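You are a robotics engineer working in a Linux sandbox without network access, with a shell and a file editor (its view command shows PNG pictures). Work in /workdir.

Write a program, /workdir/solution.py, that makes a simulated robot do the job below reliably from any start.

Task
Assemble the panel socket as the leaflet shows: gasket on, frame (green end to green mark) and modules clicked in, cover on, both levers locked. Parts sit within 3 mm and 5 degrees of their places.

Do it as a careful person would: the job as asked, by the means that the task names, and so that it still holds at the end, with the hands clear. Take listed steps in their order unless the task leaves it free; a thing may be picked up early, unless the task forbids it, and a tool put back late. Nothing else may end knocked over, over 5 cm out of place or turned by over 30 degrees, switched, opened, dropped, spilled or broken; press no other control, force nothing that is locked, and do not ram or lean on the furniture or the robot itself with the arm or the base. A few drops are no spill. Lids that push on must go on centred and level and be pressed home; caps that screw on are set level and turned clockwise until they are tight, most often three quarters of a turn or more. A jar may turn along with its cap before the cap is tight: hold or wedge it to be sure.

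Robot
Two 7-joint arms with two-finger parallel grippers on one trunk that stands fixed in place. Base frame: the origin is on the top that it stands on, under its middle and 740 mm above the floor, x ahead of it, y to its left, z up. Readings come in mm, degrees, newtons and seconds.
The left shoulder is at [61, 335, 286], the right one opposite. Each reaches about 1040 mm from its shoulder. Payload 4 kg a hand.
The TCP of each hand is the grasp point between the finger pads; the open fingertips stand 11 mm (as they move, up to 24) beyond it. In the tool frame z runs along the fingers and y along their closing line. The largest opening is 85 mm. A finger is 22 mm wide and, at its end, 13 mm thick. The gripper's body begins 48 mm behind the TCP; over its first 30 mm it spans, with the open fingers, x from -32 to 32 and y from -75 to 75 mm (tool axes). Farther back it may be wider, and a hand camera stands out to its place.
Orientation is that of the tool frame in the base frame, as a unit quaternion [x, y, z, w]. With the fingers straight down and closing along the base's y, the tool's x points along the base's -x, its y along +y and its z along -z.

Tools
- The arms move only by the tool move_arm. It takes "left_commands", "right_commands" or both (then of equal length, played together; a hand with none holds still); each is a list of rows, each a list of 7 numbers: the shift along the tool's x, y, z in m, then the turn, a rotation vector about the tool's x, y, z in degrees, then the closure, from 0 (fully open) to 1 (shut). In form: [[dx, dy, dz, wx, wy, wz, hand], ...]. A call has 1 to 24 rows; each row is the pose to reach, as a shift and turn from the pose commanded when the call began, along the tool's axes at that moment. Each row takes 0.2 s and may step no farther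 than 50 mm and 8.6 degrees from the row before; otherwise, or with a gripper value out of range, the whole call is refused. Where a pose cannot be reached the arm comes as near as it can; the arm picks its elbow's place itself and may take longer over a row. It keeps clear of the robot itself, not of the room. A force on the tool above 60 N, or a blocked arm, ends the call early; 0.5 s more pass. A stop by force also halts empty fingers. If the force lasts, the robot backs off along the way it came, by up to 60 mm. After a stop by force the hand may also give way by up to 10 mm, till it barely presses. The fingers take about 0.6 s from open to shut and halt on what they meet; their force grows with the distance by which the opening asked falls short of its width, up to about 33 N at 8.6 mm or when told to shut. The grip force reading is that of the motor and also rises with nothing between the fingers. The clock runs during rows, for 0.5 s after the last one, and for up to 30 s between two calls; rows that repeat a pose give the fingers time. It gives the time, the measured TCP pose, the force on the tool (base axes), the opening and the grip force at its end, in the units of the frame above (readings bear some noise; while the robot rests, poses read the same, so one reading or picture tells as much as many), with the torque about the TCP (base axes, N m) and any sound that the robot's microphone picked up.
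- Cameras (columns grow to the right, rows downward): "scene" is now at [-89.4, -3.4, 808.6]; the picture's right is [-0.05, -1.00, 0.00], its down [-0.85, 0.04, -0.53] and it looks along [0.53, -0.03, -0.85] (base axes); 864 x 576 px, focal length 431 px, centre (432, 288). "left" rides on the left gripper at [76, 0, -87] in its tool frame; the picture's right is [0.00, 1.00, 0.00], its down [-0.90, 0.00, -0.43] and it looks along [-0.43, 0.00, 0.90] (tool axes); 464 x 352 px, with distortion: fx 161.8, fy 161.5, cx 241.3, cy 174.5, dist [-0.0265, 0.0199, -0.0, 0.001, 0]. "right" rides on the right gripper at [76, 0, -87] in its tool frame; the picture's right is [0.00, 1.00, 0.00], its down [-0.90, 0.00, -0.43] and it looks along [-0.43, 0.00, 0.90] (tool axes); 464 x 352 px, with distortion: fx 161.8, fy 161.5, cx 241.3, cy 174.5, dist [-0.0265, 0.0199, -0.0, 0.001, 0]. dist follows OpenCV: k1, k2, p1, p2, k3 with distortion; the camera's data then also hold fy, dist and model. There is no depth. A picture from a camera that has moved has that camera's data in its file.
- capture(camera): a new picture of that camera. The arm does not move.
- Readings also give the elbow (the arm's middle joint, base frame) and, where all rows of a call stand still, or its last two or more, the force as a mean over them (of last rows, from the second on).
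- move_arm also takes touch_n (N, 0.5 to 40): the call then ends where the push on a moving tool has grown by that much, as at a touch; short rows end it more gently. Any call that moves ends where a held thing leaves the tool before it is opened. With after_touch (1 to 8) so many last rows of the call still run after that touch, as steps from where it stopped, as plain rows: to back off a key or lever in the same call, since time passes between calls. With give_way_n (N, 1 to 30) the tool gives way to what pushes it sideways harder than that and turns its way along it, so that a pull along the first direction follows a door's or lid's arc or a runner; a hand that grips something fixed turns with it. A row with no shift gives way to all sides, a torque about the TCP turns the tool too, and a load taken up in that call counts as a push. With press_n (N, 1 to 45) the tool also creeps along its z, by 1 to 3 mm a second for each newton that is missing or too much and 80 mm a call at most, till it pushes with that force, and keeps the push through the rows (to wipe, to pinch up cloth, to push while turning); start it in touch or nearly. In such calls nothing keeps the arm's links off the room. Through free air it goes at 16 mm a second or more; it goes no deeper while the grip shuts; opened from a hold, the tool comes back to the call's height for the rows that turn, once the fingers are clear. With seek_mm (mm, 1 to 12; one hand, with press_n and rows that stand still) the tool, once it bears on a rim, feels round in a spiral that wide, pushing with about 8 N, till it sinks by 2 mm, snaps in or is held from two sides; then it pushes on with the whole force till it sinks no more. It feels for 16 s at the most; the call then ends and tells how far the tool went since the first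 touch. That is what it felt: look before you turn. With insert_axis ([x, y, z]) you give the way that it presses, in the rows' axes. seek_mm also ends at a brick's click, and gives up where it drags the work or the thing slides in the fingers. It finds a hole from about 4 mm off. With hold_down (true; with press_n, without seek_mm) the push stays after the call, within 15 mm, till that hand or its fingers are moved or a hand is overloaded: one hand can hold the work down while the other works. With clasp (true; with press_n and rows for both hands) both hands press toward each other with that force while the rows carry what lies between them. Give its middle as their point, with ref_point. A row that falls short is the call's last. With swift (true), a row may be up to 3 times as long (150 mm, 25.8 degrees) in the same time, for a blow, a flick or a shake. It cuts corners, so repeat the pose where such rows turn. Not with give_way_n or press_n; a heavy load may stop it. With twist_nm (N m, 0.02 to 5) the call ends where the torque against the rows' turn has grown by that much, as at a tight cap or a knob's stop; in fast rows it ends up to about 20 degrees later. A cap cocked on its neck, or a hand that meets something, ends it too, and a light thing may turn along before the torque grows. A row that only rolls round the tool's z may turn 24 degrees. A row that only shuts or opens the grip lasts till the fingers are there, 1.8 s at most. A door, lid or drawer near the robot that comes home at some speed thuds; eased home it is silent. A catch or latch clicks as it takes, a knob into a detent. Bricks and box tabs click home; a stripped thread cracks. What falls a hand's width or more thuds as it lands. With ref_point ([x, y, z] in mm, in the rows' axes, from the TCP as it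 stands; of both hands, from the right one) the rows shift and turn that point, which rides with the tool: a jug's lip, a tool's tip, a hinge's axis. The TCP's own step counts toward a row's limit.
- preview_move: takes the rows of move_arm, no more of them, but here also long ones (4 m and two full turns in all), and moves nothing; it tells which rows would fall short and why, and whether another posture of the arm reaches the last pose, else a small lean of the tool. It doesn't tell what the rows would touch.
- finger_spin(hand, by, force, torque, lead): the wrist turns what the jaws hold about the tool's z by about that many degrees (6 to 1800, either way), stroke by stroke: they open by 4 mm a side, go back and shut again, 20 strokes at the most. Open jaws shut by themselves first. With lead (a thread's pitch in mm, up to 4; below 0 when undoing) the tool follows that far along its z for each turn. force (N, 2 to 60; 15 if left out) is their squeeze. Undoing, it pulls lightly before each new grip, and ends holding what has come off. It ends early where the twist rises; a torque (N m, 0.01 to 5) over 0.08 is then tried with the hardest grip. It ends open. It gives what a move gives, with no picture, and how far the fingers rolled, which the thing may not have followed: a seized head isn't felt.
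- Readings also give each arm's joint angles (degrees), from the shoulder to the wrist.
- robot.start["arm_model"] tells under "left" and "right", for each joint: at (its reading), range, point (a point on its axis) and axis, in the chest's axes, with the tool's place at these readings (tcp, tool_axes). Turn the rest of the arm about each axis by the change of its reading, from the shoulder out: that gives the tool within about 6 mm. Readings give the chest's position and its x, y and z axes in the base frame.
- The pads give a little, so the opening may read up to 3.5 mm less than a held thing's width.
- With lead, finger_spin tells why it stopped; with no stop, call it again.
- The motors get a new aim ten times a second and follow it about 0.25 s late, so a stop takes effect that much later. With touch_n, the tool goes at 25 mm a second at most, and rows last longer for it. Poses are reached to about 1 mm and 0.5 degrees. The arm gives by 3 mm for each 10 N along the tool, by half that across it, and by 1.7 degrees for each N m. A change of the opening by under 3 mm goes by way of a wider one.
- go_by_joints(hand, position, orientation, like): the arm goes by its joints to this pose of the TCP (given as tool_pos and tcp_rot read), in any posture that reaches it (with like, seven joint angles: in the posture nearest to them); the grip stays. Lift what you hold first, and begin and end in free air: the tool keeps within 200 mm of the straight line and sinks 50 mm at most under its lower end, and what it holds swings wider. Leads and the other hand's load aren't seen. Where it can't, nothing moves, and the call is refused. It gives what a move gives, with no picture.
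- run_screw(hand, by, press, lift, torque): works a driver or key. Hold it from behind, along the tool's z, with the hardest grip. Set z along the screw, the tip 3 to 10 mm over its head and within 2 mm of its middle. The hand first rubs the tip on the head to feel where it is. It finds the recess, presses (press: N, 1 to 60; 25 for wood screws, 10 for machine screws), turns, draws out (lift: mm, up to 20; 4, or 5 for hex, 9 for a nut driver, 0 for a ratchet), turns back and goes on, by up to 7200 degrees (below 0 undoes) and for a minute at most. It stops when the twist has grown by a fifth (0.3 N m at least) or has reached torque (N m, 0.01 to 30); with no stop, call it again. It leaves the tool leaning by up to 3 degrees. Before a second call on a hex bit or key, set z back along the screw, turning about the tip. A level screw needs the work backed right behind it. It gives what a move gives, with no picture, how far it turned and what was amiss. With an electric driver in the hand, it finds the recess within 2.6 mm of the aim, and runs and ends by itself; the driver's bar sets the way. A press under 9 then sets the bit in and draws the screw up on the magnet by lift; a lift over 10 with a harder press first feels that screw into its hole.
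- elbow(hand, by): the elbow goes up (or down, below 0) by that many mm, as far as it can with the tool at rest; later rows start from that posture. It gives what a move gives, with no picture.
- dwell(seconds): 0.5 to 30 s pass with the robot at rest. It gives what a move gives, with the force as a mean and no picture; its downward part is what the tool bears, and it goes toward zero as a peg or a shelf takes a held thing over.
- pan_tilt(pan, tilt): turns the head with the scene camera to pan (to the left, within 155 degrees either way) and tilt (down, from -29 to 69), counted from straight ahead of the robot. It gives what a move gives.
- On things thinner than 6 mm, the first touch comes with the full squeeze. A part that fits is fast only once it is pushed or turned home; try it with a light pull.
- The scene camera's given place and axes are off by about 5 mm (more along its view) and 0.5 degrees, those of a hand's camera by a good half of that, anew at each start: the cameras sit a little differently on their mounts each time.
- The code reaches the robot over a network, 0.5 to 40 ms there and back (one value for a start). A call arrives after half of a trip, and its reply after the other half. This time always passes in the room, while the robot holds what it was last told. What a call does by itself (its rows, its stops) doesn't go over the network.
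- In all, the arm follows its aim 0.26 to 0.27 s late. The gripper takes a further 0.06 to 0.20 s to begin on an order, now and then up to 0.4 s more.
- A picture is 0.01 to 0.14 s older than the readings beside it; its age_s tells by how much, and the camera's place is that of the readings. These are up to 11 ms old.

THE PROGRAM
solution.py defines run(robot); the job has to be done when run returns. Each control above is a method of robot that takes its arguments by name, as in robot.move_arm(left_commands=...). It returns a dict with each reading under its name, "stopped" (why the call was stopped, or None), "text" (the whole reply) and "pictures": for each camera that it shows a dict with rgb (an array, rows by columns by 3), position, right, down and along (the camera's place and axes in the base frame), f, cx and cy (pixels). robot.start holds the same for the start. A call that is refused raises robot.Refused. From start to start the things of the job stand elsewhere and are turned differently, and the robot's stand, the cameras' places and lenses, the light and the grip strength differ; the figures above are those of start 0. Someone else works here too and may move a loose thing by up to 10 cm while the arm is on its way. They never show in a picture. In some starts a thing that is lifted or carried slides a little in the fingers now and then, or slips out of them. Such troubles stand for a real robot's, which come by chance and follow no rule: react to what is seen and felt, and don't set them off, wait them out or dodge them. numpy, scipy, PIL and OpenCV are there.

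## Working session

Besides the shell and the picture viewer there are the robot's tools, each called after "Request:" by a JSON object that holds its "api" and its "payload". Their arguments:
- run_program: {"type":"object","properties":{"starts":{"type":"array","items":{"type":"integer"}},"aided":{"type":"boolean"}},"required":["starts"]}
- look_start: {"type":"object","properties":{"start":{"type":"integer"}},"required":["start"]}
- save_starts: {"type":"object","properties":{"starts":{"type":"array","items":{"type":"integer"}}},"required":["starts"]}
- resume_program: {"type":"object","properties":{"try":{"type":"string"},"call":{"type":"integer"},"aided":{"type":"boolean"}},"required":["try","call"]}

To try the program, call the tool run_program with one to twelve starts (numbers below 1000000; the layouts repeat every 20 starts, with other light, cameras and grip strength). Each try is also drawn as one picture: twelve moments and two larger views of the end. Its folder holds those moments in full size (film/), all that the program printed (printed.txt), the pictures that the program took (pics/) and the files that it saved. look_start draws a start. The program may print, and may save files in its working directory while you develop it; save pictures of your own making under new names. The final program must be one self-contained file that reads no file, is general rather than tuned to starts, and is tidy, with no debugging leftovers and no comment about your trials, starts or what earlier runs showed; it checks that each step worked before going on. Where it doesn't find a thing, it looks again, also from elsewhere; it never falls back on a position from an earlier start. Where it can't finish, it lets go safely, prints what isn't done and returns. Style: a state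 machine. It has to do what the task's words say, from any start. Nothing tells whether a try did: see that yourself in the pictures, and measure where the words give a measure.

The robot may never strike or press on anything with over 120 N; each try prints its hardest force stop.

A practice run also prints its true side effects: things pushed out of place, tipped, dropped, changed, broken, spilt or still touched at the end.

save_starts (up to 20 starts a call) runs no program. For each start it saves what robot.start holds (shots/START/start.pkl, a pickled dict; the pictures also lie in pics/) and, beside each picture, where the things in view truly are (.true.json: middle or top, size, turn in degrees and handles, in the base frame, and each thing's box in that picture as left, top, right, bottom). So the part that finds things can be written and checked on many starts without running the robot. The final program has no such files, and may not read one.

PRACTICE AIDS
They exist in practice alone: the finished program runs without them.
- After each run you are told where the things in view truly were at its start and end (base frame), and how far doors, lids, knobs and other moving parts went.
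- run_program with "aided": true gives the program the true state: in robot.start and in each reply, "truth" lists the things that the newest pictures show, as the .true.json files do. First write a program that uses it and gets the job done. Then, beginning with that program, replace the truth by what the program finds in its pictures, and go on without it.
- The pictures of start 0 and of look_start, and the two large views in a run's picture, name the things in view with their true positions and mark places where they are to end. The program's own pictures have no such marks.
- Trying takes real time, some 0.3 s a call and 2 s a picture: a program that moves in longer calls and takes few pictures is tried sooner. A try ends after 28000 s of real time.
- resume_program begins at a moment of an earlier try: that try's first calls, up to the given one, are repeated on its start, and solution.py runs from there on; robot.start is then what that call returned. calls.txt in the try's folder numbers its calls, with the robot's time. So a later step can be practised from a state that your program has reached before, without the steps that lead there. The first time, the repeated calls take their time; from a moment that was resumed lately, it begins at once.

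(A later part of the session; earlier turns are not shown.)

```bash
cd /workdir; cat src/h_assembly.py
```

```text
# ======================================================================== the state machine

LIKELY, SURE = 0.3, 0.36  # ratings from afar and from near by
SPOTTED = 0.045
MOST_TROUBLES, MOST_BUMPS, MOST_MOVES, MOST_SEARCHES = 20, 3, 20, 4
IN_HAND = np.array([2, 0.7, 0.5, 0.7, 2, 0.7])


class State(Enum):
    UNFOLD = auto()     # both arms out of the head camera's way
    LOCATE = auto()     # find the socket
    LEAFLET = auto()    # find the leaflet, the one tall thing on the table
    CALIBRATE = auto()  # fit the hand cameras' mounts on the socket, and read its marks
    SURVEY = auto()     # find all else that is on the table
    CHOOSE = auto()     # take up the next step
    SEARCH = auto()     # look anew for a missing part
    LOOK = auto()       # measure the part from near by
    ORIENT = auto()     # tell its top from its other faces
    APPROACH = auto()   # plan a grasp and go to it
    GRASP = auto()
    INSERT = auto()
    PRESS = auto()
    CHECK = auto()
    SET_DOWN = auto()   # put the part on a free spot, to take it again
    LOCK = auto()
    RECOVER = auto()
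    FINISH = auto()


class Assembly:
    """Each state is the method of its name, which gives the next state or raises Trouble."""

    def __init__(self, robot):
        self.robot = robot
        self.cell = Cell(robot)
        self.socket = None
        self.steps = None  # those that are left
        self.open_levers = {"lever at the green end": 0, "lever at the plain end": 180}
        self.part = self.plan = None
        self.lost = None  # a part that has to be searched for, at the place where it was last
        self.views = []  # the latest pictures of the part
        self.after_grasp = self.after_trouble = State.UNFOLD
        self.troubles = self.moves = self.searches = self.presses = 0

    @property
    def arm(self):
        return self.cell.arm

    @property
    def step(self):
        return self.steps[0]

    def run(self):
        state = State.UNFOLD
        while state:
            try:
                state = getattr(self, state.name.lower())()
            except (Trouble, self.robot.Refused) as trouble:
                print(f"{state.name.lower()}: {trouble}")
                self.troubles += 1
                self.after_trouble = state if state.value < State.CHOOSE.value else State.CHOOSE
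                state = State.RECOVER if self.troubles < MOST_TROUBLES + 4 else None
        undone = ["all parts"] if self.steps is None else [step.kind.name for step in self.steps]
        undone += self.open_levers
        print("Not done: " + ", ".join(undone) if undone else "The socket is assembled.")

    # -------------------------------------------------------------------- getting to know the table

    def unfold(self):
        for arm in self.cell.arms:
            arm.travel([at_height(arm.aim, max(arm.home[2, 3], arm.aim[2, 3]))], FULL_OPENING)
        for arm in sorted(self.cell.arms, key=lambda arm: -arm.sign * arm.pose[1, 3]):
            arm.unfold()
        return State.LOCATE

    def locate(self):
        cell = self.cell
        for pan in (0, 45, -45):
            self.robot.pan_tilt(pan=pan, tilt=55)
            self.arm.rest()
            scene = View(self.robot.capture(camera="scene")["pictures"]["scene"])
            for place in blobs(SOCKET_KIND, np.eye(4), [scene], [], 400 * X, 500, 3):
                views = cell.look(place, 410, (-70,)) + cell.look(place, 410, (70,))
                for socket in find(SOCKET_KIND, views, [], place, 130):
                    if fit_shape(SOCKET, socket.pose, views, LEVEL).support > 0.35:
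                        self.socket, self.views = socket, [scene, *views]
                        return State.LEAFLET
        raise Trouble("the socket isn't found")

    def leaflet(self):
        leaflet = find_leaflet(self.views, self.socket)
        for x in (-170, 170):
            self.views += self.cell.look(apply(leaflet.pose, (x, -20 * self.troubles, 0)) * [1, 1, 0], 410)
        leaflet = find_leaflet(self.views, self.socket)
        if leaflet.rating < 0.25:
            raise Trouble("the leaflet isn't found")
        self.cell.things, self.cell.floor = [self.socket, leaflet], TALLEST_PART
        return State.CALIBRATE

    def calibrate(self):
        socket, views = self.socket, []
        for arm in sorted(self.cell.arms, key=lambda arm: arm is not self.arm):
            headings = sorted(yaw_of(socket.pose) + np.arange(0, 360, 90),
                              key=lambda heading: abs(arm.winding(flat(*socket.middle, heading) @ DOWN)))
            for choice, side in ((1, -55), (0, -45), (0, 45), (2, 55)):
                views += self.cell.look(socket.pose[:3, 3] + 50 * Z, 150, (side,), [headings[choice]], [arm])
            fits = []
            for yaw in (0, 180):
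                arm.mount = NOMINAL_MOUNT
                fit = fit_shape(SOCKET, socket.pose @ turn(yaw * Z), views, LEVEL, reaches=(6, 4, 3, 2, 2, 1.5), calibrate=arm)
                fits.append((fit, arm.mount))
            fit, arm.mount = max(fits, key=lambda pair: pair[0].support)
            socket.pose = fit.pose
            if fit.support < 0.55:
                raise Trouble(f"the {arm.side} camera doesn't show the socket well")
        kinds = [marked_kind(socket, x, views) for x in SLOT_X]
        if None in kinds:
            raise Trouble("the colour marks can't be read")
        self.steps = steps_for(socket.pose, kinds)
        return State.SURVEY

    def overview(self):
        """Pictures of the whole table round the socket; after each trouble they are taken from other places."""
        aside = apply(turn(137 * self.troubles * Z), 70 * X) if self.troubles else 0
        places = [apply(self.socket.pose, (x, y, 0)) + aside for x in (-280, 0, 280) for y in (-30, 170)]
        headings = yaw_of(self.socket.pose) + np.array([-90, 90])
        return [view for place in sorted(places, key=lambda place: -self.arm.sign * place[1])
                for view in self.cell.look(place, 290, headings=headings)]

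    def find_anywhere(self, kind, views, count):
        return find(kind, views, self.cell.bodies(), apply(self.socket.pose, 60 * Y), 480, count)

    def survey(self):
        cell, views = self.cell, self.overview()
        wanted = [BOARD_KIND, STAND_KIND] + [step.kind for step in self.steps]
        for kind in (BOARD_KIND, STAND_KIND, FRAME_KIND, COVER_KIND, GASKET_KIND, *MODULE_KINDS):
            count = wanted.count(kind)
            found = self.find_anywhere(kind, views, 4 * count)[:count]
            cell.things += [thing for thing in found if thing.rating > (LIKELY if kind.loose else LIKELY / 2)]
        cell.floor = 0
        return State.CHOOSE

    # -------------------------------------------------------------------- finding a part

    def loose_parts(self):
        return [thing for thing in self.cell.things if thing.kind.loose and not thing.fitted]

    def choose(self):
        if not self.steps:
            return State.LOCK if self.open_levers else State.FINISH
        parts = [part for part in self.loose_parts() if part.kind is self.step.kind]
        if not parts and not self.lost:
            self.lost = Thing(self.step.kind, self.socket.pose)
        if self.lost:
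            return State.SEARCH if self.searches < MOST_SEARCHES else State.FINISH
        self.part = max(parts, key=lambda part: part.rating + self.step.guides(part.pose))
        return State.LOOK

    def search(self):
        """Looks round the place where the part was last, and every other time over the whole table."""
        cell, kind, others = self.cell, self.lost.kind, self.cell.bodies()
        self.searches += 1
        cell.floor = TALLEST_FALLEN_PART
        if self.searches % 2:
            middle, radius = self.lost.middle, 150 + 20 * self.searches
            views = cell.look_round(Thing(kind, at_height(self.lost.pose, 30)), 230 + 20 * self.searches, 5)
        else:
            middle, radius, views = apply(self.socket.pose, 60 * Y), 480, self.overview()
        guesses = tumbled_guesses(kind, views, others, middle, radius, 10)
        cell.floor = 0
        for candidate in find(kind, views, others, middle, radius, 8, guesses)[:3]:
            if candidate.rating > LIKELY / 3:
                self.views = cell.look_round(candidate, count=3)
                found = find(kind, self.views, others, candidate.middle, 40, 3, [candidate.pose])
                if found and found[0].rating > SURE:
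                    self.part, self.lost, self.searches = found[0], None, 0
                    cell.things.append(self.part)
                    return State.ORIENT
        raise Trouble(f"the {kind.name} isn't found")

    def look(self):
        cell, part = self.cell, self.part
        self.views = cell.look_round(part)
        found = find(part.kind, self.views, cell.bodies(part), part.middle, 25, 3, [part.pose])
        if not found or found[0].rating < SURE:
            cell.things.remove(part)
            self.lost = part
            raise Trouble(f"the {part.kind.name} is no longer where it was")
        part.pose, part.rating = found[0].pose, found[0].rating
        return State.ORIENT

    def orient(self):
        part = self.part
        self.follow_neighbours()
        if part.kind is GASKET_KIND:
            part.pose = max(turned_over(part, 180), key=lambda way: way[2, 2])
        elif part.kind is COVER_KIND:
            self.find_opening(part)
        else:
            self.find_top(part)
        if part.kind is FRAME_KIND:
            self.find_green_end(part)
        return State.APPROACH

    def follow_neighbours(self):
        """Notes where the other loose parts in the latest pictures are now."""
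        for thing in self.loose_parts():
            others = self.cell.bodies(thing)
            views = [view for view in self.views if view.shows(apply(thing.pose, thing.kind.shape.swatch), others).mean() > 0.7]
            if thing is not self.part and len(views) > 1:
                if fit_thing(thing.kind, thing.pose, views, others, FREE / 20).rating < LIKELY / 2:
                    found = find(thing.kind, self.views, others, thing.middle, 130, 4, [thing.pose])
                    if found and found[0].rating > SURE:
                        thing.pose = found[0].pose

    def find_green_end(self, frame):
        """Turns the frame's pose so that its green end is at +x."""
        others = self.cell.bodies(frame)
        ways = [frame.pose, frame.pose @ turn(180 * Z)]
        for way in [None, *ways]:
            self.views += [] if way is None else self.cell.look_at_face(frame, way[:3, 0])
            greens = [green_at(pose, self.views, others) for pose in ways]
            if max(greens) > 0.04 + 2 * min(greens):
                frame.pose = ways[np.argmax(greens)]
                return
        raise Trouble("the frame's green end doesn't show")

    def find_top(self, part):
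        """Turns the part's pose so that its top is the face with the holes."""
        others = self.cell.bodies(part)
        ways = sorted(turned_over(part, 90 if part.kind.is_module else 180), key=lambda way: -way[2, 2])
        spots = []
        for way in ways:
            if way[2, 2] > -0.7 and holes_on(Thing(part.kind, way), self.views, others) is None:
                self.views += self.cell.look_at_face(part, way[:3, 2])
            spots.append(holes_on(Thing(part.kind, way), self.views, others))
            if way[2, 2] > 0.7 and (spots[-1] or 0) > SPOTTED:
                break
        way = ways[np.argmax([1.3 * SPOTTED if value is None else value for value in spots])]
        part.pose = fit_thing(part.kind, way, self.views, others, LEVEL).pose

    def find_opening(self, cover):
        """Turns the cover's pose so that its open side is below."""
        others, ways = self.cell.bodies(cover), turned_over(cover, 180)
        for way in ways if abs(cover.pose[2, 2]) < 0.7 else ():
            self.views += self.cell.look_at_face(cover, way[:3, 2])
        cover.pose = best_of(fit_thing(cover.kind, way, self.views, others, LEVEL) for way in ways).pose

    # -------------------------------------------------------------------- taking it

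    def approach(self):
        cell, part = self.cell, self.part
        if part.kind is self.step.kind and self.step.guides(part.pose) and self.presses < 2:
            self.presses += 1
            self.arm.heard_snap = False
            return State.PRESS if self.step.top else State.CHECK
        if part.kind is self.step.kind and self.take_up(fitting_plans(part, self.step, cell)):
            self.after_grasp = State.INSERT
            return State.GRASP
        self.moves += 1
        if self.moves < MOST_MOVES and self.take_up(moving_plans(part, cell, self.socket)):
            self.after_grasp = State.SET_DOWN
            return State.GRASP
        neighbours = [thing for thing in self.loose_parts() if thing is not part and thing.body.gap(part.body) < 60]
        if self.moves < MOST_MOVES and neighbours and part.kind is self.step.kind:
            self.part = min(neighbours, key=lambda thing: thing.body.gap(part.body))
            return State.LOOK
        raise Trouble(f"there is no way to take the {part.kind.name}")

    def take_up(self, plans):
        """Brings a hand over the part for the first of the plans that its arm can follow to the end."""
        for self.plan in plans[:8]:
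            over, tool = self.plan.way_in(self.part)
            goal = self.plan.goal @ self.plan.grasp.tool
            across = self.plan.arm.sweep(shift(0, 0, 80) @ tool, shift(0, 0, 50) @ goal)
            self.cell.use(self.plan.arm)
            if self.cell.go(over, self.plan.pick.opening, [tool, *across[::len(across) // 5 + 1], across[-1], goal]):
                return True
        return False

    def grasp(self):
        cell, arm, part, plan = self.cell, self.arm, self.part, self.plan
        view, others = arm.picture(), cell.bodies(part)
        if view.shows(apply(part.pose, part.kind.shape.swatch), others).mean() > 0.3:
            fit = fit_shape(part.kind.shape, part.pose, [view], LEVEL, others)
            if fit.support < 0.3 or np.linalg.norm(Thing(part.kind, fit.pose).middle - part.middle) > 3.5:
                raise Trouble(f"the {part.kind.name} isn't under the hand")
            leans = angle_between(part.pose, levelled(part.kind.shape, part.pose)) > 1
            part.pose = fit_shape(part.kind.shape, fit.pose, [view, *self.views], FREE / 8 if leans else LEVEL, others).pose
        tool = plan.way_in(part)[-1]
        cell.failed.append(tool)
        if not arm.move(tool, step=5, hold=1, touch_n=10) and distance(arm.pose, tool) > 2.5:
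            raise Trouble("the fingers met something beside the part")
        arm.settle(tool, 0.9)
        miss = (inverse(arm.pose) @ tool)[:3, 3] * [1, 0, 1]
        arm.move(opening=0)
        if not self.holds():
            raise Trouble(f"the fingers didn't close on the {part.kind.name}")
        cell.things.remove(part)
        cell.held = Thing(part.kind, shift(miss) @ inverse(plan.grasp.tool))
        freed = shift(plan.pick.slide + 2 * Z) @ arm.aim
        if not arm.move(shift(2 * Z) @ arm.aim, freed, shift(50 * Z) @ freed, step=10, touch_n=20):
            if self.holds():
                arm.move(tool, step=5, touch_n=10)
                self.let_go()
            raise Trouble(f"the {part.kind.name} didn't come free")
        cell.failed.pop()
        self.inspect()
        return self.after_grasp

    def holds(self):
        return self.plan.grasp.least_width - 5 < self.arm.width < self.plan.grasp.width + 2.5

    def inspect(self):
        """Measures how the part sits in the fingers, where it may have slid."""
        view, held = self.arm.picture(), self.cell.held
        if not self.holds():
            raise Trouble(f"the {held.kind.name} has left the fingers")
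        tips = fingertip_reach(self.arm.width) * Z

        def fit_from(slide, sag, tilt):
            pose = view.tool @ shift(slide, 0, sag) @ turn_about(tips, tilt * Y) @ held.pose
            return fit_shape(held.kind.shape, pose, [view], IN_HAND, axes=view.tool[:3, :3])

        fit = fit_from(0, 0, 0)
        if fit.support < 0.5:
            slid = max(itertools.starmap(fit_from, itertools.product((0, -4, 4), (0, 3, 6), (0, -8, 8))),
                       key=lambda fit: fit.support)
            fit = slid if slid.support > fit.support + 0.2 else fit
        if fit.support > 0.35:
            held.pose = inverse(view.tool) @ fit.pose

    # -------------------------------------------------------------------- putting it

    def tool_for(self, pose, height=0.0):
        """The tool's pose that brings the held part this high over a pose."""
        return shift(0, 0, height) @ pose @ inverse(self.cell.held.pose)

    def height_over(self, pose):
        return (self.arm.pose @ self.cell.held.pose)[2, 3] - pose[2, 3]

    def carry(self, pose, height):
        if not self.cell.go(self.tool_for(pose, height), 0):
            raise Trouble(f"there is no way on with the {self.cell.held.kind.name}")

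    def let_go(self):
        """Opens the fingers a little and draws them back; the part stays where it is."""
        cell, arm = self.cell, self.arm
        self.part = Thing(cell.held.kind, arm.pose @ cell.held.pose)
        arm.move(opening=self.plan.grasp.width + RELEASE_MARGIN)
        cell.things.append(self.part)
        cell.held = None
        arm.move(arm.aim @ shift(0, 0, -self.plan.grasp.depth - 20), step=10)

    def lower(self, seat, height):
        """Lowers the held part to that height over its seat, or till it bears on something."""
        for _ in range(4):
            rest = self.height_over(seat) - height
            if rest < 0.8 or self.arm.force[2] > 6:
                return
            if not self.arm.move(shift(0, 0, -max(rest, 1.5)) @ self.arm.aim, step=1.5, hold=2, touch_n=10):
                return

    def insert(self):
        arm, step = self.arm, self.step
        seat = shift(0, 0, -step.release) @ self.plan.goal
        self.carry(seat, step.clear)
        arm.heard_snap = False
        for _ in range(2):
            self.inspect()
            if arm.move(self.tool_for(seat, step.clear), self.tool_for(seat, step.entry + 3), step=5, touch_n=10):
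                arm.settle(self.tool_for(seat, step.entry + 2.5))
                self.lower(seat, step.release)
            if self.holds() and self.height_over(seat) > step.release + 2.5:
                arm.seek(12)
            if self.holds() and self.height_over(seat) < step.release + 2.5:
                self.let_go()
                return State.PRESS if step.top else State.CHECK
            arm.move(shift(0, 0, step.clear - self.height_over(seat)) @ arm.aim, step=10)
        raise Trouble(f"the {step.kind.name} doesn't go in")

    def press(self):
        """With shut fingers. A part that stands higher than it would in its guide is not pushed."""
        cell, step = self.cell, self.step
        clicked = self.arm.heard_snap
        level = step.seat[2, 3] + step.top + fingertip_reach(0)
        over = cell.reach([(0, arm, at_height(step.seat, level + step.entry + 9) @ turn(yaw * Z) @ DOWN)
                           for arm in cell.arms for yaw in range(0, 360, 90)], 0)
        if over is None:
            raise Trouble(f"the {step.kind.name} can't be reached to be pressed")
        arm = self.arm
        arm.heard_snap, home = clicked, False
        arm.settle(over, 1)
        if arm.move(shift(0, 0, level + step.entry - 6 - arm.pose[2, 3]) @ arm.aim, step=2.5, hold=2, touch_n=4):
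            for depth in (6, 10, 13):
                arm.move(at_height(arm.aim, level - depth), step=2.5, hold=2, touch_n=25)
                home = arm.pose[2, 3] < level + 1.5 and arm.force[2] > 5
                if arm.force[2] > 25 or home and (arm.heard_snap or step.kind is COVER_KIND):
                    break
        arm.move(at_height(arm.aim, over[2, 3]))
        if not home:
            raise Trouble(f"the {step.kind.name} doesn't go home")
        return self.done(step.seat) if step.kind.is_module and arm.heard_snap else State.CHECK

    def check(self):
        part, step = self.part, self.step
        part.pose = min(step.seats(), key=lambda seat: angle_between(seat, part.pose))
        views, others = self.cell.look_round(part, 150), self.cell.bodies(part)
        fit = fit_shape(part.kind.shape, part.pose, views, FREE / 8, [body for body in others if body.gap(part.body) > -1])
        if fit.support < 0.35 or distance(fit.pose, part.pose) > 2.5 or angle_between(fit.pose, part.pose) > 4:
            raise Trouble(f"the {part.kind.name} doesn't sit in its place")
        return self.done(part.pose)

    def done(self, seat):
        self.part.pose, self.part.fitted = seat, True
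        self.steps.pop(0)
        self.presses = 0
        return State.CHOOSE

    def set_down(self):
        arm, goal = self.arm, self.plan.goal
        self.carry(goal, 25)
        self.inspect()
        arm.move(self.tool_for(goal, 25), self.tool_for(goal, 5), step=5, touch_n=10)
        arm.move(shift(0, 0, -12) @ arm.aim, step=1, touch_n=4)
        self.let_go()
        return State.LOOK if self.part.kind is self.step.kind else State.CHOOSE

    # -------------------------------------------------------------------- the levers

    def lock(self):
        """Takes a lever's bar by its ends and swings it up to its stop."""
        cell = self.cell
        name, yaw = next(iter(self.open_levers.items()))
        end = self.socket.pose @ turn(yaw * Z)
        grips = [apply(end @ shift(5, 0, fingertip_reach(LEVER_WIDTH) - 7) @ turn_about(LEVER_PIVOT, -angle * Y), OPEN_BAR)
                 for angle in np.linspace(0, LEVER_SWING + 3, 10)]
        over = cell.reach([(0, arm, flat(*grips[0] + 85 * Z, yaw_of(end) + half) @ DOWN)
                           for arm in cell.arms for half in (0, 180)], 80)
        if over is None:
            raise Trouble(f"the {name} can't be reached")
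        arm = self.arm
        arc = [shift(grip - over[:3, 3]) @ over for grip in grips]
        if not arm.move(arc[0], step=5, hold=1, touch_n=10):
            raise Trouble(f"the fingers met something beside the {name}")
        arm.move(opening=0)
        if abs(arm.width - LEVER_WIDTH) < 4:
            arm.move(*arc[1:], step=2.5, hold=2, touch_n=35)
        arm.move(opening=76)
        arm.move(at_height(arm.aim, over[2, 3]))
        views = cell.look(apply(end, (55, 0, 80)), 160, fault=lambda eye: abs(apply(inverse(end), eye)[0] - 55) / 8)
        if not views or lever_reach(end, views[0]) > LOCKED_BAR[0] + BAR_RADIUS + 2:
            raise Trouble(f"the {name} isn't locked")
        del self.open_levers[name]
        return State.CHOOSE

    # -------------------------------------------------------------------- trouble, and the end

    def recover(self):
        """Frees the hand. A part that is still held is set down; one that has fallen is searched for."""
        cell, arm = self.cell, self.arm
        arm.rest()
        arm.aim = arm.pose
        if cell.held and not self.holds():
            self.lost, cell.held = Thing(cell.held.kind, arm.pose @ cell.held.pose), None
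        if cell.held:
            if self.after_grasp is State.INSERT and self.find_spot():
                self.after_grasp = State.SET_DOWN
                return State.SET_DOWN
            arm.move(shift(0, 0, -self.height_over(np.eye(4)) - 40) @ arm.aim, step=3, touch_n=5)
            self.let_go()
        elif arm.opening == 0:
            arm.move(opening=min(arm.width + RELEASE_MARGIN, FULL_OPENING))
        arm.move(at_height(arm.aim, max(arm.aim[2, 3], 160)), step=15)
        hopeless = self.troubles >= MOST_TROUBLES or sum(arm.bumps for arm in cell.arms) >= MOST_BUMPS
        return State.FINISH if hopeless else self.after_trouble

    def find_spot(self):
        """Changes the plan so that the held part goes to a free spot. Tells whether there is one."""
        cell, arm = self.cell, self.arm
        part = Thing(cell.held.kind, arm.pose @ cell.held.pose)
        goals = standings(part, inverse(cell.held.pose), free_spots(part, cell, self.socket))
        for _, goal in sorted(goals, key=lambda goal: goal[0] + cell.effort(arm, self.tool_for(goal[1]))):
            if arm.strain(self.tool_for(goal)) < 1 and cell.room(self.tool_for(goal, 5), arm.width, cell.bodies()) > 3:
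                self.plan.goal = goal
                return True
        return False

    def finish(self):
        self.cell.park()


def run(robot):
    Assembly(robot).run()
```

```bash
cd /workdir; cat dev/hook.py dev/drop.py dev/bench.py dev/lg.py dev/ed.py dev/build.sh dev/res.py; ls dev
```

```text
# ---- development hooks
import pickle, time, traceback
np.set_printoptions(suppress=True, precision=1, linewidth=200)
LOG = []
class Dev:
    sups = []; job = None; truth = []; t = 0; calls = 0; last = None; state = ''
OUT = open('dev.txt', 'w')
_print = print
def say(*a): _print(f'[{Dev.calls} {Dev.t:.0f}s]', *a, file=OUT, flush=True)
def print(*a): say('>>>', *a); _print(*a)
JOINTS = []
def fmt(T): return f"{T[:3,3].round(1)} r{rotvec_between(np.eye(4),T).round(1)}"
def rel(T): return inverse(Dev.job.socket.pose) @ T
def snapshot(job):
    c = job.cell
    kinds = [SOCKET_KIND, LEAFLET_KIND, BOARD_KIND, STAND_KIND, FRAME_KIND, COVER_KIND, GASKET_KIND, *MODULE_KINDS]
    return dict(things=[(kinds.index(t.kind), t.pose.tolist(), t.rating, t.fitted) for t in c.things], floor=c.floor,
                arm=c.arms.index(c.arm), arms=[(a.aim.tolist(), a.mount.tolist(), a.opening) for a in c.arms],
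                left=len(job.steps or []), levers=dict(job.open_levers), calls=Dev.calls,
                part=c.things.index(job.part) if job.part in c.things else None,
                held=c.held and (kinds.index(c.held.kind), c.held.pose.tolist()))
def restore(job, d):
    c = job.cell
    kinds = [SOCKET_KIND, LEAFLET_KIND, BOARD_KIND, STAND_KIND, FRAME_KIND, COVER_KIND, GASKET_KIND, *MODULE_KINDS]
    c.things = [Thing(kinds[k], np.array(p), r, f) for k, p, r, f in d['things']]; c.floor = d['floor']; c.arm = c.arms[d['arm']]
    for a, (aim, mount, opening) in zip(c.arms, d['arms']): a.aim, a.mount, a.opening = np.array(aim), np.array(mount), opening
    job.socket = c.things[0]; K = {k.colour[0]: k for k in MODULE_KINDS}
    job.steps = steps_for(job.socket.pose, [K[x] for x in 'owbwpy'])[9 - d['left']:]; job.open_levers = d['levers']; Dev.calls = d['calls']
class Spy:
    def __init__(s, robot): s.r = robot; s.start = robot.start; s.Refused = robot.Refused
    def __getattr__(s, k):
        f = getattr(s.r, k)
        def call(**kw):
            Dev.calls += 1
            r = f(**kw); Dev.t = r.get('t', Dev.t); Dev.last = r
            if 'left_joint angles' in r: JOINTS.append((Dev.calls, k, *[[r[a + x] for x in ('_tool_pos', '_tcp_rot', '_joint angles', '_elbow')] for a in ('left', 'right')]))
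            if k == 'capture': Dev.truth = r.get('truth', [])
            if k == 'preview_move' and any('fall short' in x for x in r): say('   preview:', r['text'][:260].replace('\n', ' '))
            if 'left the tool' in str(r.get('stopped')): say('    LOST', r['text'][:400].replace('\n', ' '), fmt(rel(Dev.job.arm.aim)), apply(inverse(Dev.job.socket.pose), r[Dev.job.arm.side + '_tool_pos']), Dev.state)
            if r.get('stopped') or r.get('heard'): say('   ', k, r.get('heard') or '', (r.get('stopped') or '').split('): ')[-1][:60])
            return r
        return call
def true_of(thing, pose=None):
    m = apply(thing.pose if pose is None else pose, thing.kind.shape.middle); w = thing.kind.name.split()[0]
    c = [t for t in Dev.truth if w in t['name'] and (w != 'socket')]
    if not c: return ''
    t = min(c, key=lambda t: np.linalg.norm(m - t['centre']))
    return f"err{(m - t['centre']).round(1)} tilt{t.get('tilt')}"
def wrap(cls, name, after=None, before=None):
    f = getattr(cls, name)
    def g(self, *a, **k):
        x = before(self, *a, **k) if before else None
        r = f(self, *a, **k)
        if after: after(self, r, x, *a, **k)
        return r
    setattr(cls, name, g)
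def keepview(self, r, x, picture, arm=None):
    LOG.append(dict(tag=Dev.state, calls=Dev.calls, png=cv2.imencode('.png', self.rgb.astype(np.uint8))[1], f=self.focal, c=self.centre, lens=self.lens, tool=getattr(self, 'tool', None),
                    mount=arm and arm.mount, side=arm and arm.side, width=arm and arm.width, placed=getattr(self, 'placed', None), truth=Dev.truth, snap=snapshot(Dev.job)))
wrap(View, '__init__', keepview)
SNAPS = []
def enter(name):
    def before(self):
        Dev.state = name
        if name == 'choose': SNAPS.append(snapshot(self)); say('CHOOSE', self.steps[0].kind.name if self.steps else '', f'cpu{time.process_time():.0f}')
    return before
def report(name):
    def after(self, r, x):
        p = self.part
        if name == 'leaflet': say('located', fmt(self.socket.pose), [round(t.rating, 2) for t in self.cell.things], [(apply(self.cell.things[1].pose @ turn(-60 * X), (0, 95, 0))[:2] - t['centre'][:2]).round() for t in Dev.truth if t['name'] == 'leaflet'])
        if name == 'calibrate': say('socket', fmt(self.socket.pose), [fmt(inverse(NOMINAL_MOUNT) @ a.mount) for a in self.cell.arms], ''.join(s.kind.name[0] for s in self.steps))
        if name == 'survey': say('survey', ' '.join(f'{t.kind.name[:3]}{t.rating:.2f}{rel(shift(t.middle))[:2,3].round().astype(int)}' for t in self.cell.things))
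        if name == 'orient': say('  look', p.kind.name, f'{p.rating:.2f}', rel(shift(p.middle))[:3, 3].round(), f'tilt{tilt_of(p.pose):.0f}', true_of(p), len(self.views))
        if name == 'approach' and r is State.GRASP:
            q = self.plan; say('  plan', q.arm.side, self.after_grasp.name, f'cost{q.cost:.1f} g{q.grasp.cost:.1f} p{q.pick.cost:.1f} w{q.grasp.width} open{q.pick.opening} d{q.grasp.depth:.1f} lean{180-tilt_of(p.pose@q.grasp.tool):.0f} slide{q.pick.slide}')
        if name == 'press': say('  pressed', r.name, self.arm.heard_snap)
        if name in ('check', 'lock', 'search', 'set_down', 'recover'): say('  ', name, '->', r.name, true_of(p) if name == 'check' else '')
    return after
for st in State: wrap(Assembly, st.name.lower(), report(st.name.lower()), enter(st.name.lower()))
wrap(Assembly, 'inspect', lambda s, r, x: say('    in hand', fmt(shift(-apply(x, s.cell.held.kind.shape.middle)) @ s.cell.held.pose @ shift(s.cell.held.kind.shape.middle) @ inverse(shift(-x[:3, 3]) @ x)), f'w{s.arm.width} sup{Dev.sups[0]:.2f}/{max(Dev.sups):.2f}', true_of(s.cell.held, s.arm.pose @ s.cell.held.pose)), lambda s: (Dev.sups.clear(), s.cell.held.pose.copy())[1])
def moved(self, r, x, *a, **k):
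    j = Dev.job
    if Dev.state == 'lock' and k.get('touch_n') == 35: say('    arc', self.width, self.force)
    if Dev.state == 'insert' and (k.get('step') == 1.5 or 'seek_mm' in k): say('    seek to' if 'seek_mm' in k else '    down to', f'{j.height_over(j.step.seat):.1f}', self.force, (inverse(j.step.seat) @ self.pose @ j.cell.held.pose)[:2, 3])
    if Dev.state == 'press' and k.get('touch_n'): say('    press', f'{self.pose[2,3]-j.step.seat[2,3]-j.step.top-fingertip_reach(0):.1f}', self.force)
wrap(Arm, 'move', moved)
_fit = fit_shape
def fit_shape(*a, **k):
    f = _fit(*a, **k)
    if 'axes' in k: Dev.sups.append(f.support)
    elif Dev.state in ('check', 'calibrate') or Dev.state == 'grasp' and len(a[2]) == 1 or Dev.state == 'locate' and len(a) == 4: say('    fit', Dev.state, f'{f.support:.2f}', fmt(inverse(a[1]) @ f.pose))
    return f
_lr = lever_reach
def lever_reach(end, view):
    r = _lr(end, view); say('    lever reach', r, apply(inverse(end), view.camera[:3, 3]), [t.get('now') for t in Dev.truth if 'lever' in t['name']]); return r
_holes = holes_on
def holes_on(m, v, o):
    r = _holes(m, v, o)
    if m.pose[2, 2] < .7 or not r or r < .07: say('    holes', m.pose[:3, 2].round(1), r and round(r, 3))
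    return r
_find = find
def find(kind, *a, **k):
    r = _find(kind, *a, **k)
    if Dev.state == 'search' or Dev.state == 'look' and (not r or r[0].rating < SURE): say('    found', ' | '.join(f'{t.rating:.2f} t{tilt_of(t.pose):.0f} {true_of(t)}' for t in r[:3]))
    return r
RESUME = None
def run(robot):
    job = Dev.job = Assembly(Spy(robot)); Dev.state = ''
    if RESUME:
        restore(job, RESUME); job.unfold = lambda: State.CHOOSE
    try: job.run()
    except Exception: traceback.print_exc(); print(traceback.format_exc())
    print('troubles', job.troubles, 'moves', job.moves, f'cpu{time.process_time():.0f}', __import__('resource').getrusage(0).ru_maxrss // 1024, 'MB')
    pickle.dump(LOG, open('log.pkl', 'wb')); pickle.dump(SNAPS, open('snaps.pkl', 'wb')); pickle.dump(JOINTS, open('joints.pkl', 'wb'))

# ---- deliberate drops
_carry = Assembly.carry
def carry(self, pose, height):
    if not hasattr(Dev, 'rng'):
        Dev.rng = np.random.default_rng(int(abs(self.robot.start['pictures']['scene']['position'][0] * 1e4)) + SEED); Dev.dropped = set()
        Dev.first = Dev.rng.choice(FIRSTS)
    n = 9 - len(self.steps)
    if Dev.state != 'insert' or n in Dev.dropped or n < Dev.first or n in SKIP or Dev.rng.random() > (1 if n in (0, 1, 8) else MODULES): return _carry(self, pose, height)
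    Dev.dropped.add(n); arm = self.arm
    path = self.cell.route(self.tool_for(pose, height), 0)
    if not path or not arm.can_follow(path): return _carry(self, pose, height)
    cut = int(Dev.rng.integers(1, len(path))); start = max(0, cut - 20)
    if start: arm.move(*path[:start])
    rows = path[start:cut + 1]; c = arm.commands(rows); k = arm.side + '_commands'
    for r in c[k][-2:]: r[6] = 1 - (arm.width + 10) / 85
    arm.read(self.robot.move_arm(**c)); arm.aim = rows[-1]
    say('DROP', self.cell.held.kind.name, cut, len(path), rel(arm.aim @ self.cell.held.pose)[:3, 3].round())
    arm.move(shift(0, 0, 40) @ arm.aim); arm.move(opening=0); self.troubles -= 1
    raise Trouble('dropped')
Assembly.carry = carry
SEED, FIRSTS, SKIP, MODULES = 0, [0, 0, 0, 1, 1, 2], (), 0.5
"""bench.py MODE [filter] : MODE = survey | look | search"""
from lg import *
import glob, itertools, os
from multiprocessing import Pool
NAME={'gasket':'gasket','cover':'cover','frame':'frame'}
def truths(ls,kind):
    w=kind.name.split()[0]; out=[]
    for l in ls:
        for t in l['truth']:
            if w in t['name'] and (w!='socket') and not any(np.linalg.norm(np.subtract(t['centre'],u['centre']))<3 for u in out): out.append(t)
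    return out
def judge(th,T):
    if not T: return 99,'n/a'
    t=min(T,key=lambda t:np.linalg.norm(th.middle-t['centre'])); d=th.middle-t['centre']
    ax=lambda a:min(a%90,90-a%90)
    return np.linalg.norm(d),f"{th.rating:.2f} d{np.linalg.norm(d):.1f} t{s.tilt_of(th.pose):.0f}/{t.get('tilt')}"
def groups(L,tag):
    out=[]
    for k,g in itertools.groupby(L,key=lambda l:(l['tag'],l['snap']['floor'],l['snap']['part'],l['snap']['left'],len(l['snap']['things']))):
        if k[0]==tag: out.append(list(g))
    return out
def survey(run):
    L=logs(run); G=groups(L,'survey')[0]; V=[l['view'] for l in G]; T=things(G[0]); out=[]; t0=time.time()
    for kind in (s.BOARD_KIND,s.STAND_KIND,s.FRAME_KIND,s.COVER_KIND,s.GASKET_KIND,*s.MODULE_KINDS):
        n=2 if kind.colour=='white' else 1
        F=s.find(kind,V,[s.ROBOT]+[t.body for t in T],s.apply(T[0].pose,60*s.Y),480,4*n); TT=truths(G,kind)
        for f in F[:n]:
            d,txt=judge(f,TT); bad=d>5 or f.rating<.3
            if bad or f.rating<.45: out.append(('!!' if bad else '')+kind.name[:3]+' '+txt)
        if len(F)<n: out.append('!!'+kind.name[:3]+' none')
        if len(F)>n and F[n].rating>.2: out.append(kind.name[:3]+' rival '+judge(F[n],TT)[1])
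        T+=[f for f in F[:n] if f.rating>(.3 if kind.loose else .15)]
    return [f'{run} {time.time()-t0:.0f}s '+' | '.join(out)]
def look(run):
    L=logs(run); out=[]; ds=[]; seen=[]; t0=time.time()
    for G in groups(L,'look'):
        G=G[:2]; T=things(G[0]); i=G[0]['snap']['part']
        if i is None or len(G)<2: continue
        p=T[i]; TT=truths(G,p.kind)
        if any(k is p.kind and np.linalg.norm(m-p.middle)<2 for k,m in seen): continue
        seen.append((p.kind,p.middle))
        F=s.find(p.kind,[l['view'] for l in G],[s.ROBOT]+[t.body for t in T if t is not p],p.middle,float(os.environ.get('RAD',25)),int(os.environ.get('CNT',3)),[p.pose])
        d,txt=judge(F[0],TT) if F else (99,'none'); ds.append(d)
        if d>3 or F[0].rating<.5: out.append(f"{run} {G[0]['calls']} {p.kind.name} {txt}")
    return out+[f'{run} n{len(ds)} med{np.median(ds):.2f} {time.time()-t0:.0f}s']
def lost_kind(G):
    T=things(G[0]); order=[s.GASKET_KIND,s.FRAME_KIND]+[{k.colour[0]:k for k in s.MODULE_KINDS}[x] for x in 'owbwpy']+[s.COVER_KIND]
    return order[9-G[0]['snap']['left']]
def search(run):
    L=logs(run); out=[]
    for G in groups(L,'search'):
        if G[0]['snap']['floor']<100: continue
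        G=G[:6]; kind=lost_kind(G); T=things(G[0]); V=[l['view'] for l in G]; O=[s.ROBOT]+[t.body for t in T]
        if os.environ.get('KIND','') not in kind.name: continue
        TT=[t for t in truths(G,kind) if not any(x.kind is kind and np.linalg.norm(x.middle-t['centre'])<8 for x in T)]
        if not TT: continue
        wide=np.ptp([l['tool'][:2,3] for l in G],axis=0).max()>400
        mid,rad=(s.apply(T[0].pose,60*s.Y),480) if wide else (np.array(TT[-1]['centre'])+[40,-30,0],170)
        t0=time.time(); g=s.tumbled_guesses(kind,V,O,mid,rad,10); t1=time.time(); F=s.find(kind,V,O,mid,rad,8,g)
        J=[judge(f,TT) for f in F[:3]]; ok='  ' if J and J[0][0]<4 else ' ?' if any(j[0]<8 for j in J) else '!!'
        out.append(f"{ok} {run[4:]} {G[0]['calls']} {'W' if wide else ' '} {kind.name[:6]} z{TT[-1]['centre'][2]:.0f} {t1-t0:.0f}+{time.time()-t1:.0f}s "+' | '.join(j[1] for j in J[:2]))
    return out
if __name__=='__main__':
    runs=[f.split('/')[-2] for f in sorted(glob.glob('/workdir/runs/0[2-9]*/log.pkl'))]
    import re
    runs=[r for r in runs if re.search(sys.argv[2],r)]
    def go(r):
        try: return globals()[sys.argv[1]](r+'/../'+r if 0 else r)
        except Exception as e:
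            import traceback; return [r+' '+traceback.format_exc()[-300:]]
    with Pool(2,maxtasksperchild=1) as p:
        for o in p.imap(go,runs):
            for x in o: print(x,flush=True)
import sys; sys.path.insert(0,'/workdir/dev')
from t3 import *
KINDS=[s.SOCKET_KIND,s.LEAFLET_KIND,s.BOARD_KIND,s.STAND_KIND,s.FRAME_KIND,s.COVER_KIND,s.GASKET_KIND,*s.MODULE_KINDS]
def logs(run):
    L=load(run); last={l['side']:l['mount'] for l in L}
    for l in L: l['view']=mkview(l,last[l['side']] if l['tag'] in('calibrate','locate') else None)
    lf=[l['truth'] for l in L if any(t['name']=='leaflet' for t in l['truth'])][0]
    for l in L:
        T=l['snap']['things']
        if len(T)>1:
            if run.startswith('021'): T[1]=(1,leaflet(lf).tolist(),.5,False)
            if l['side'] and hasattr(s,'LEAFLET_SHEET'): l['view'].ignore(s.apply(np.array(T[1][1]),s.LEAFLET_SHEET))
    return L
def things(l): return [s.Thing(KINDS[k],np.array(p),r,f) for k,p,r,f in l['snap']['things']]
def held(l):
    h=l['snap']['held']; return h and s.Thing(KINDS[h[0]],l['tool']@np.array(h[1]))
def at(L,a,b=None): return [l for l in L if a<=l['calls']<=(b or a)]
def crop(v,p,r):
    c=v.project(np.array(p,float)).astype(int); H,W=v.rgb.shape[:2]; c=np.clip(c,r,[W-r,H-r]); return (c[0]-r,c[1]-r,c[0]+r,c[1]+r)
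def fmt(T): return f"{T[:3,3].round(1)} r{s.rotvec_between(np.eye(4),T).round(1)}"
import types
def cell_from(l,st):
    start=pickle.load(open(f'/workdir/shots/{st%20}/start.pkl','rb')); c=s.Cell(types.SimpleNamespace(start=start)); d=l['snap']
    c.things=things(l); c.floor=d['floor']; c.arm=c.arms[d['arm']]
    for a,(aim,mount,op) in zip(c.arms,d['arms']): a.aim,a.mount,a.opening,a.width=np.array(aim),np.array(mount),op,op; a.pose=a.aim
    return c
def sub(p,a,b,new):
    t=open(p).read(); i=t.index(a); j=t.index(b,i); open(p,'w').write(t[:i]+new+t[j:])
def rep(p,a,b):
    t=open(p).read(); assert t.count(a)==1,(a,t.count(a)); open(p,'w').write(t.replace(a,b))
B,C,D,A,F,G,H,K=['/workdir/src/'+x for x in('b_shapes.py','c_vision.py','d_finding.py','e_arm.py','f_cell.py','g_planning.py','h_assembly.py')]+['/workdir/dev/hook.py']
#!/bin/bash
cd /workdir; cat src/*.py "$@" > solution.py; python3 -m py_compile solution.py
import sys,pickle,glob
S=pickle.load(open(glob.glob(f'/workdir/runs/{sys.argv[1]}*/snaps.pkl')[0],'rb'))
d=[x for x in S if x['calls']==int(sys.argv[2])][0]
import numpy as np
def clean(o):
    if isinstance(o,dict): return {k:clean(v) for k,v in o.items()}
    if isinstance(o,(list,tuple)): return [clean(v) for v in o]
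    if isinstance(o,np.generic): return o.item()
    return o
open('/workdir/dev/resume.py','w').write('RESUME = '+repr(clean(d))+'\n')
ba.py
bench.py
both.sh
build.sh
c1.py
dbg.py
drop.py
e1.py
e2.py
e3.py
e4.py
ed.py
hook.py
j1.py
lg.py
lib0.py
m2.py
meas.py
off.py
ov.py
ov0.png
ov1.png
ov2.png
ov3.png
ov4.png
p1.py
res.py
resume.py
sheet.py
show.py
src_v5a
src_v6a
t1.py
t10.py
t2.py
t3.py
t4.py
t5.py
t6.py
t7.py
t8.py
t9.py
tab.py
table.py
truth.py
u1.py
u10.py
u11.py
u12.py
u13.py
u14.py
u15.py
u16.py
u17.py
u18.py
u2.py
u3.py
u4.py
u5.py
u6.py
u7.py
u8.py
u9.py
v.png
v2.png
v3.png
w1.py
w2.py
w3.py
w4.py
w5.py
w6.py
x1.py
x2.py
x3.py
x4.py
x5.py
```

```bash
cd /workdir; cat dev/t3.py | head -60; cp -r src dev/src_v7a; cd dev; export OMP_NUM_THREADS=1; (SRC=/workdir/dev/src_v7a nohup python3 bench.py search '^026' > /tmp/search.txt 2>&1 &) ; sleep 1; cd ..; for r in 026_start25 026_start34 026_start26; do echo == $r; grep -E '>>>' runs/$r/dev.txt | cut -c1-150 | head -30; done
```

```text
import sys,time; sys.path.insert(0,'dev')
from show import *
np.set_printoptions(suppress=True,precision=1,linewidth=200)
KN={'gasket':s.GASKET_KIND,'socket cover':s.COVER_KIND,'module frame':s.FRAME_KIND,'module stand':s.STAND_KIND,'ribbed parts board':s.BOARD_KIND}
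def kind_of(n): return KN.get(n) or {k.colour:k for k in s.MODULE_KINDS}.get(n.split()[0] if n.endswith('module') else '')
def err(th,T):
    c=[t for t in T if kind_of(t['name']) is th.kind]
    if not c: return 'n/a'
    t=min(c,key=lambda t:np.linalg.norm(th.middle-t['centre']))
    d=th.middle-t['centre']
    if np.linalg.norm(d)>25: return f'FALSE{th.middle.round(0)}'
    tl=s.tilt_of(th.pose); tl=min(tl,180-tl)
    return f"d{np.linalg.norm(d[:2]):.1f},z{d[2]:.0f},y{(s.yaw_of(th.pose)-t['yaw']+90)%180-90:.0f},t{tl-t['tilt']:.0f}"
def leaflet(T):
    lf=[t for t in T if t['name']=='leaflet'][0]
    return s.flat(*lf['centre'][:2],0,lf['yaw'])@s.shift(0,-95,4.3)@s.turn(60*s.X)
RB=s.Body(np.array([s.box(100,100,(0,100)),s.box((-130,110),70,(100,170)),s.box((-150,30),90,(100,700)),s.box((10,110),(280,380),(0,340)),s.box((10,110),(-280,-380),(0,340))]),np.eye(4))
if __name__=='__main__':
  names=sys.argv[1].split(',')
  for st in (list(map(int,sys.argv[2].split(','))) if len(sys.argv)>2 else dataset()):
    L,S,T=loadset(st)
    V=[l['view'] for l in L if l['tag']=='survey']
    O=[RB,s.Body(s.SOCKET.solids,S),s.Body(s.LEAFLET.solids,leaflet(T))]
    for k in [*list(KN.values())[::-1],*s.MODULE_KINDS]:
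        t0=time.time(); F=s.find(k,V,O,s.apply(S,[0,60,0]),480,8 if k.colour=='white' else 4)
        O+=[f.body for f in F[:2 if k.colour=='white' else 1] if f.rating>.3]
        if any(n in k.name for n in names): print(st,k.name,f'{time.time()-t0:.1f}s',' | '.join(f'{f.rating:.2f} {err(f,T)}' for f in F[:3 if k.colour=='white' else 2]))
== 026_start25
[146 246s] >>> grasp: the frame isn't under the hand
[166 277s] >>> orient: the frame's green end doesn't show
[191 313s] >>> insert: dropped
[316 507s] >>> insert: dropped
[434 694s] >>> insert: dropped
[662 1104s] >>> insert: dropped
[759 1263s] >>> insert: dropped
[798 1336s] >>> search: the cover isn't found
[852 1430s] >>> search: the cover isn't found
[888 1501s] >>> search: the cover isn't found
[960 1626s] >>> search: the cover isn't found
[965 1636s] >>> Not done: cover, lever at the green end, lever at the plain end
[965 1636s] >>> troubles 6 moves 2 cpu585 368 MB
== 026_start34
[117 201s] >>> insert: dropped
[211 369s] >>> insert: dropped
[246 437s] >>> search: the frame isn't found
[442 790s] >>> orient: the right arm has no way to its home
[591 1065s] >>> set_down: there is no way on with the frame
[622 1128s] >>> grasp: the frame isn't under the hand
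[642 1150s] >>> orient: the right arm has no way to its home
[665 1202s] >>> grasp: the frame isn't under the hand
[685 1222s] >>> orient: the right arm has no way to its home
[744 1312s] >>> orient: the right arm has no way to its home
[767 1370s] >>> grasp: the frame isn't under the hand
[869 1568s] >>> grasp: the frame isn't under the hand
[889 1589s] >>> orient: the right arm has no way to its home
[921 1654s] >>> set_down: there is no way on with the frame
[950 1716s] >>> grasp: the frame isn't under the hand
[974 1774s] >>> grasp: the frame isn't under the hand
[1084 1937s] >>> insert: dropped
[1207 2118s] >>> insert: dropped
[1336 2348s] >>> approach: there is no way to take the purple module
[1346 2363s] >>> approach: there is no way to take the purple module
[1356 2379s] >>> approach: there is no way to take the purple module
[1366 2394s] >>> approach: there is no way to take the purple module
[1376 2409s] >>> approach: there is no way to take the purple module
[1386 2425s] >>> approach: there is no way to take the purple module
[1390 2435s] >>> Not done: purple module, yellow module, cover, lever at the green end, lever at the plain end
[1390 2435s] >>> troubles 20 moves 25 cpu1051 369 MB
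== 026_start26
[152 244s] >>> insert: dropped
[242 395s] >>> insert: the right arm was stopped on its way
[366 658s] >>> insert: dropped
[522 971s] >>> insert: dropped
[634 1159s] >>> insert: dropped
[768 1388s] >>> insert: dropped
[892 1592s] >>> insert: dropped
[991 1774s] >>> finish: the right arm has no way to its home
[994 1776s] >>> finish: the right arm has no way to its home
[997 1778s] >>> finish: the right arm has no way to its home
[1000 1781s] >>> finish: the right arm has no way to its home
[1003 1783s] >>> finish: the right arm has no way to its home
[1006 1786s] >>> finish: the right arm has no way to its home
[1009 1788s] >>> finish: the right arm has no way to its home
[1012 1790s] >>> finish: the right arm has no way to its home
[1015 1793s] >>> finish: the right arm has no way to its home
[1018 1795s] >>> finish: the right arm has no way to its home
[1021 1797s] >>> finish: the right arm has no way to its home
[1024 1800s] >>> finish: the right arm has no way to its home
[1027 1802s] >>> finish: the right arm has no way to its home
[1030 1804s] >>> finish: the right arm has no way to its home
[1033 1807s] >>> finish: the right arm has no way to its home
[1036 1809s] >>> finish: the right arm has no way to its home
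[1039 1811s] >>> finish: the right arm has no way to its home
[1042 1814s] >>> finish: the right arm has no way to its home
[1045 1816s] >>> finish: the right arm has no way to its home
[1048 1818s] >>> finish: the right arm has no way to its home
[1051 1821s] >>> finish: the right arm has no way to its home
[1054 1823s] >>> finish: the right arm has no way to its home
[1057 1826s] >>> finish: the right arm has no way to its home
```

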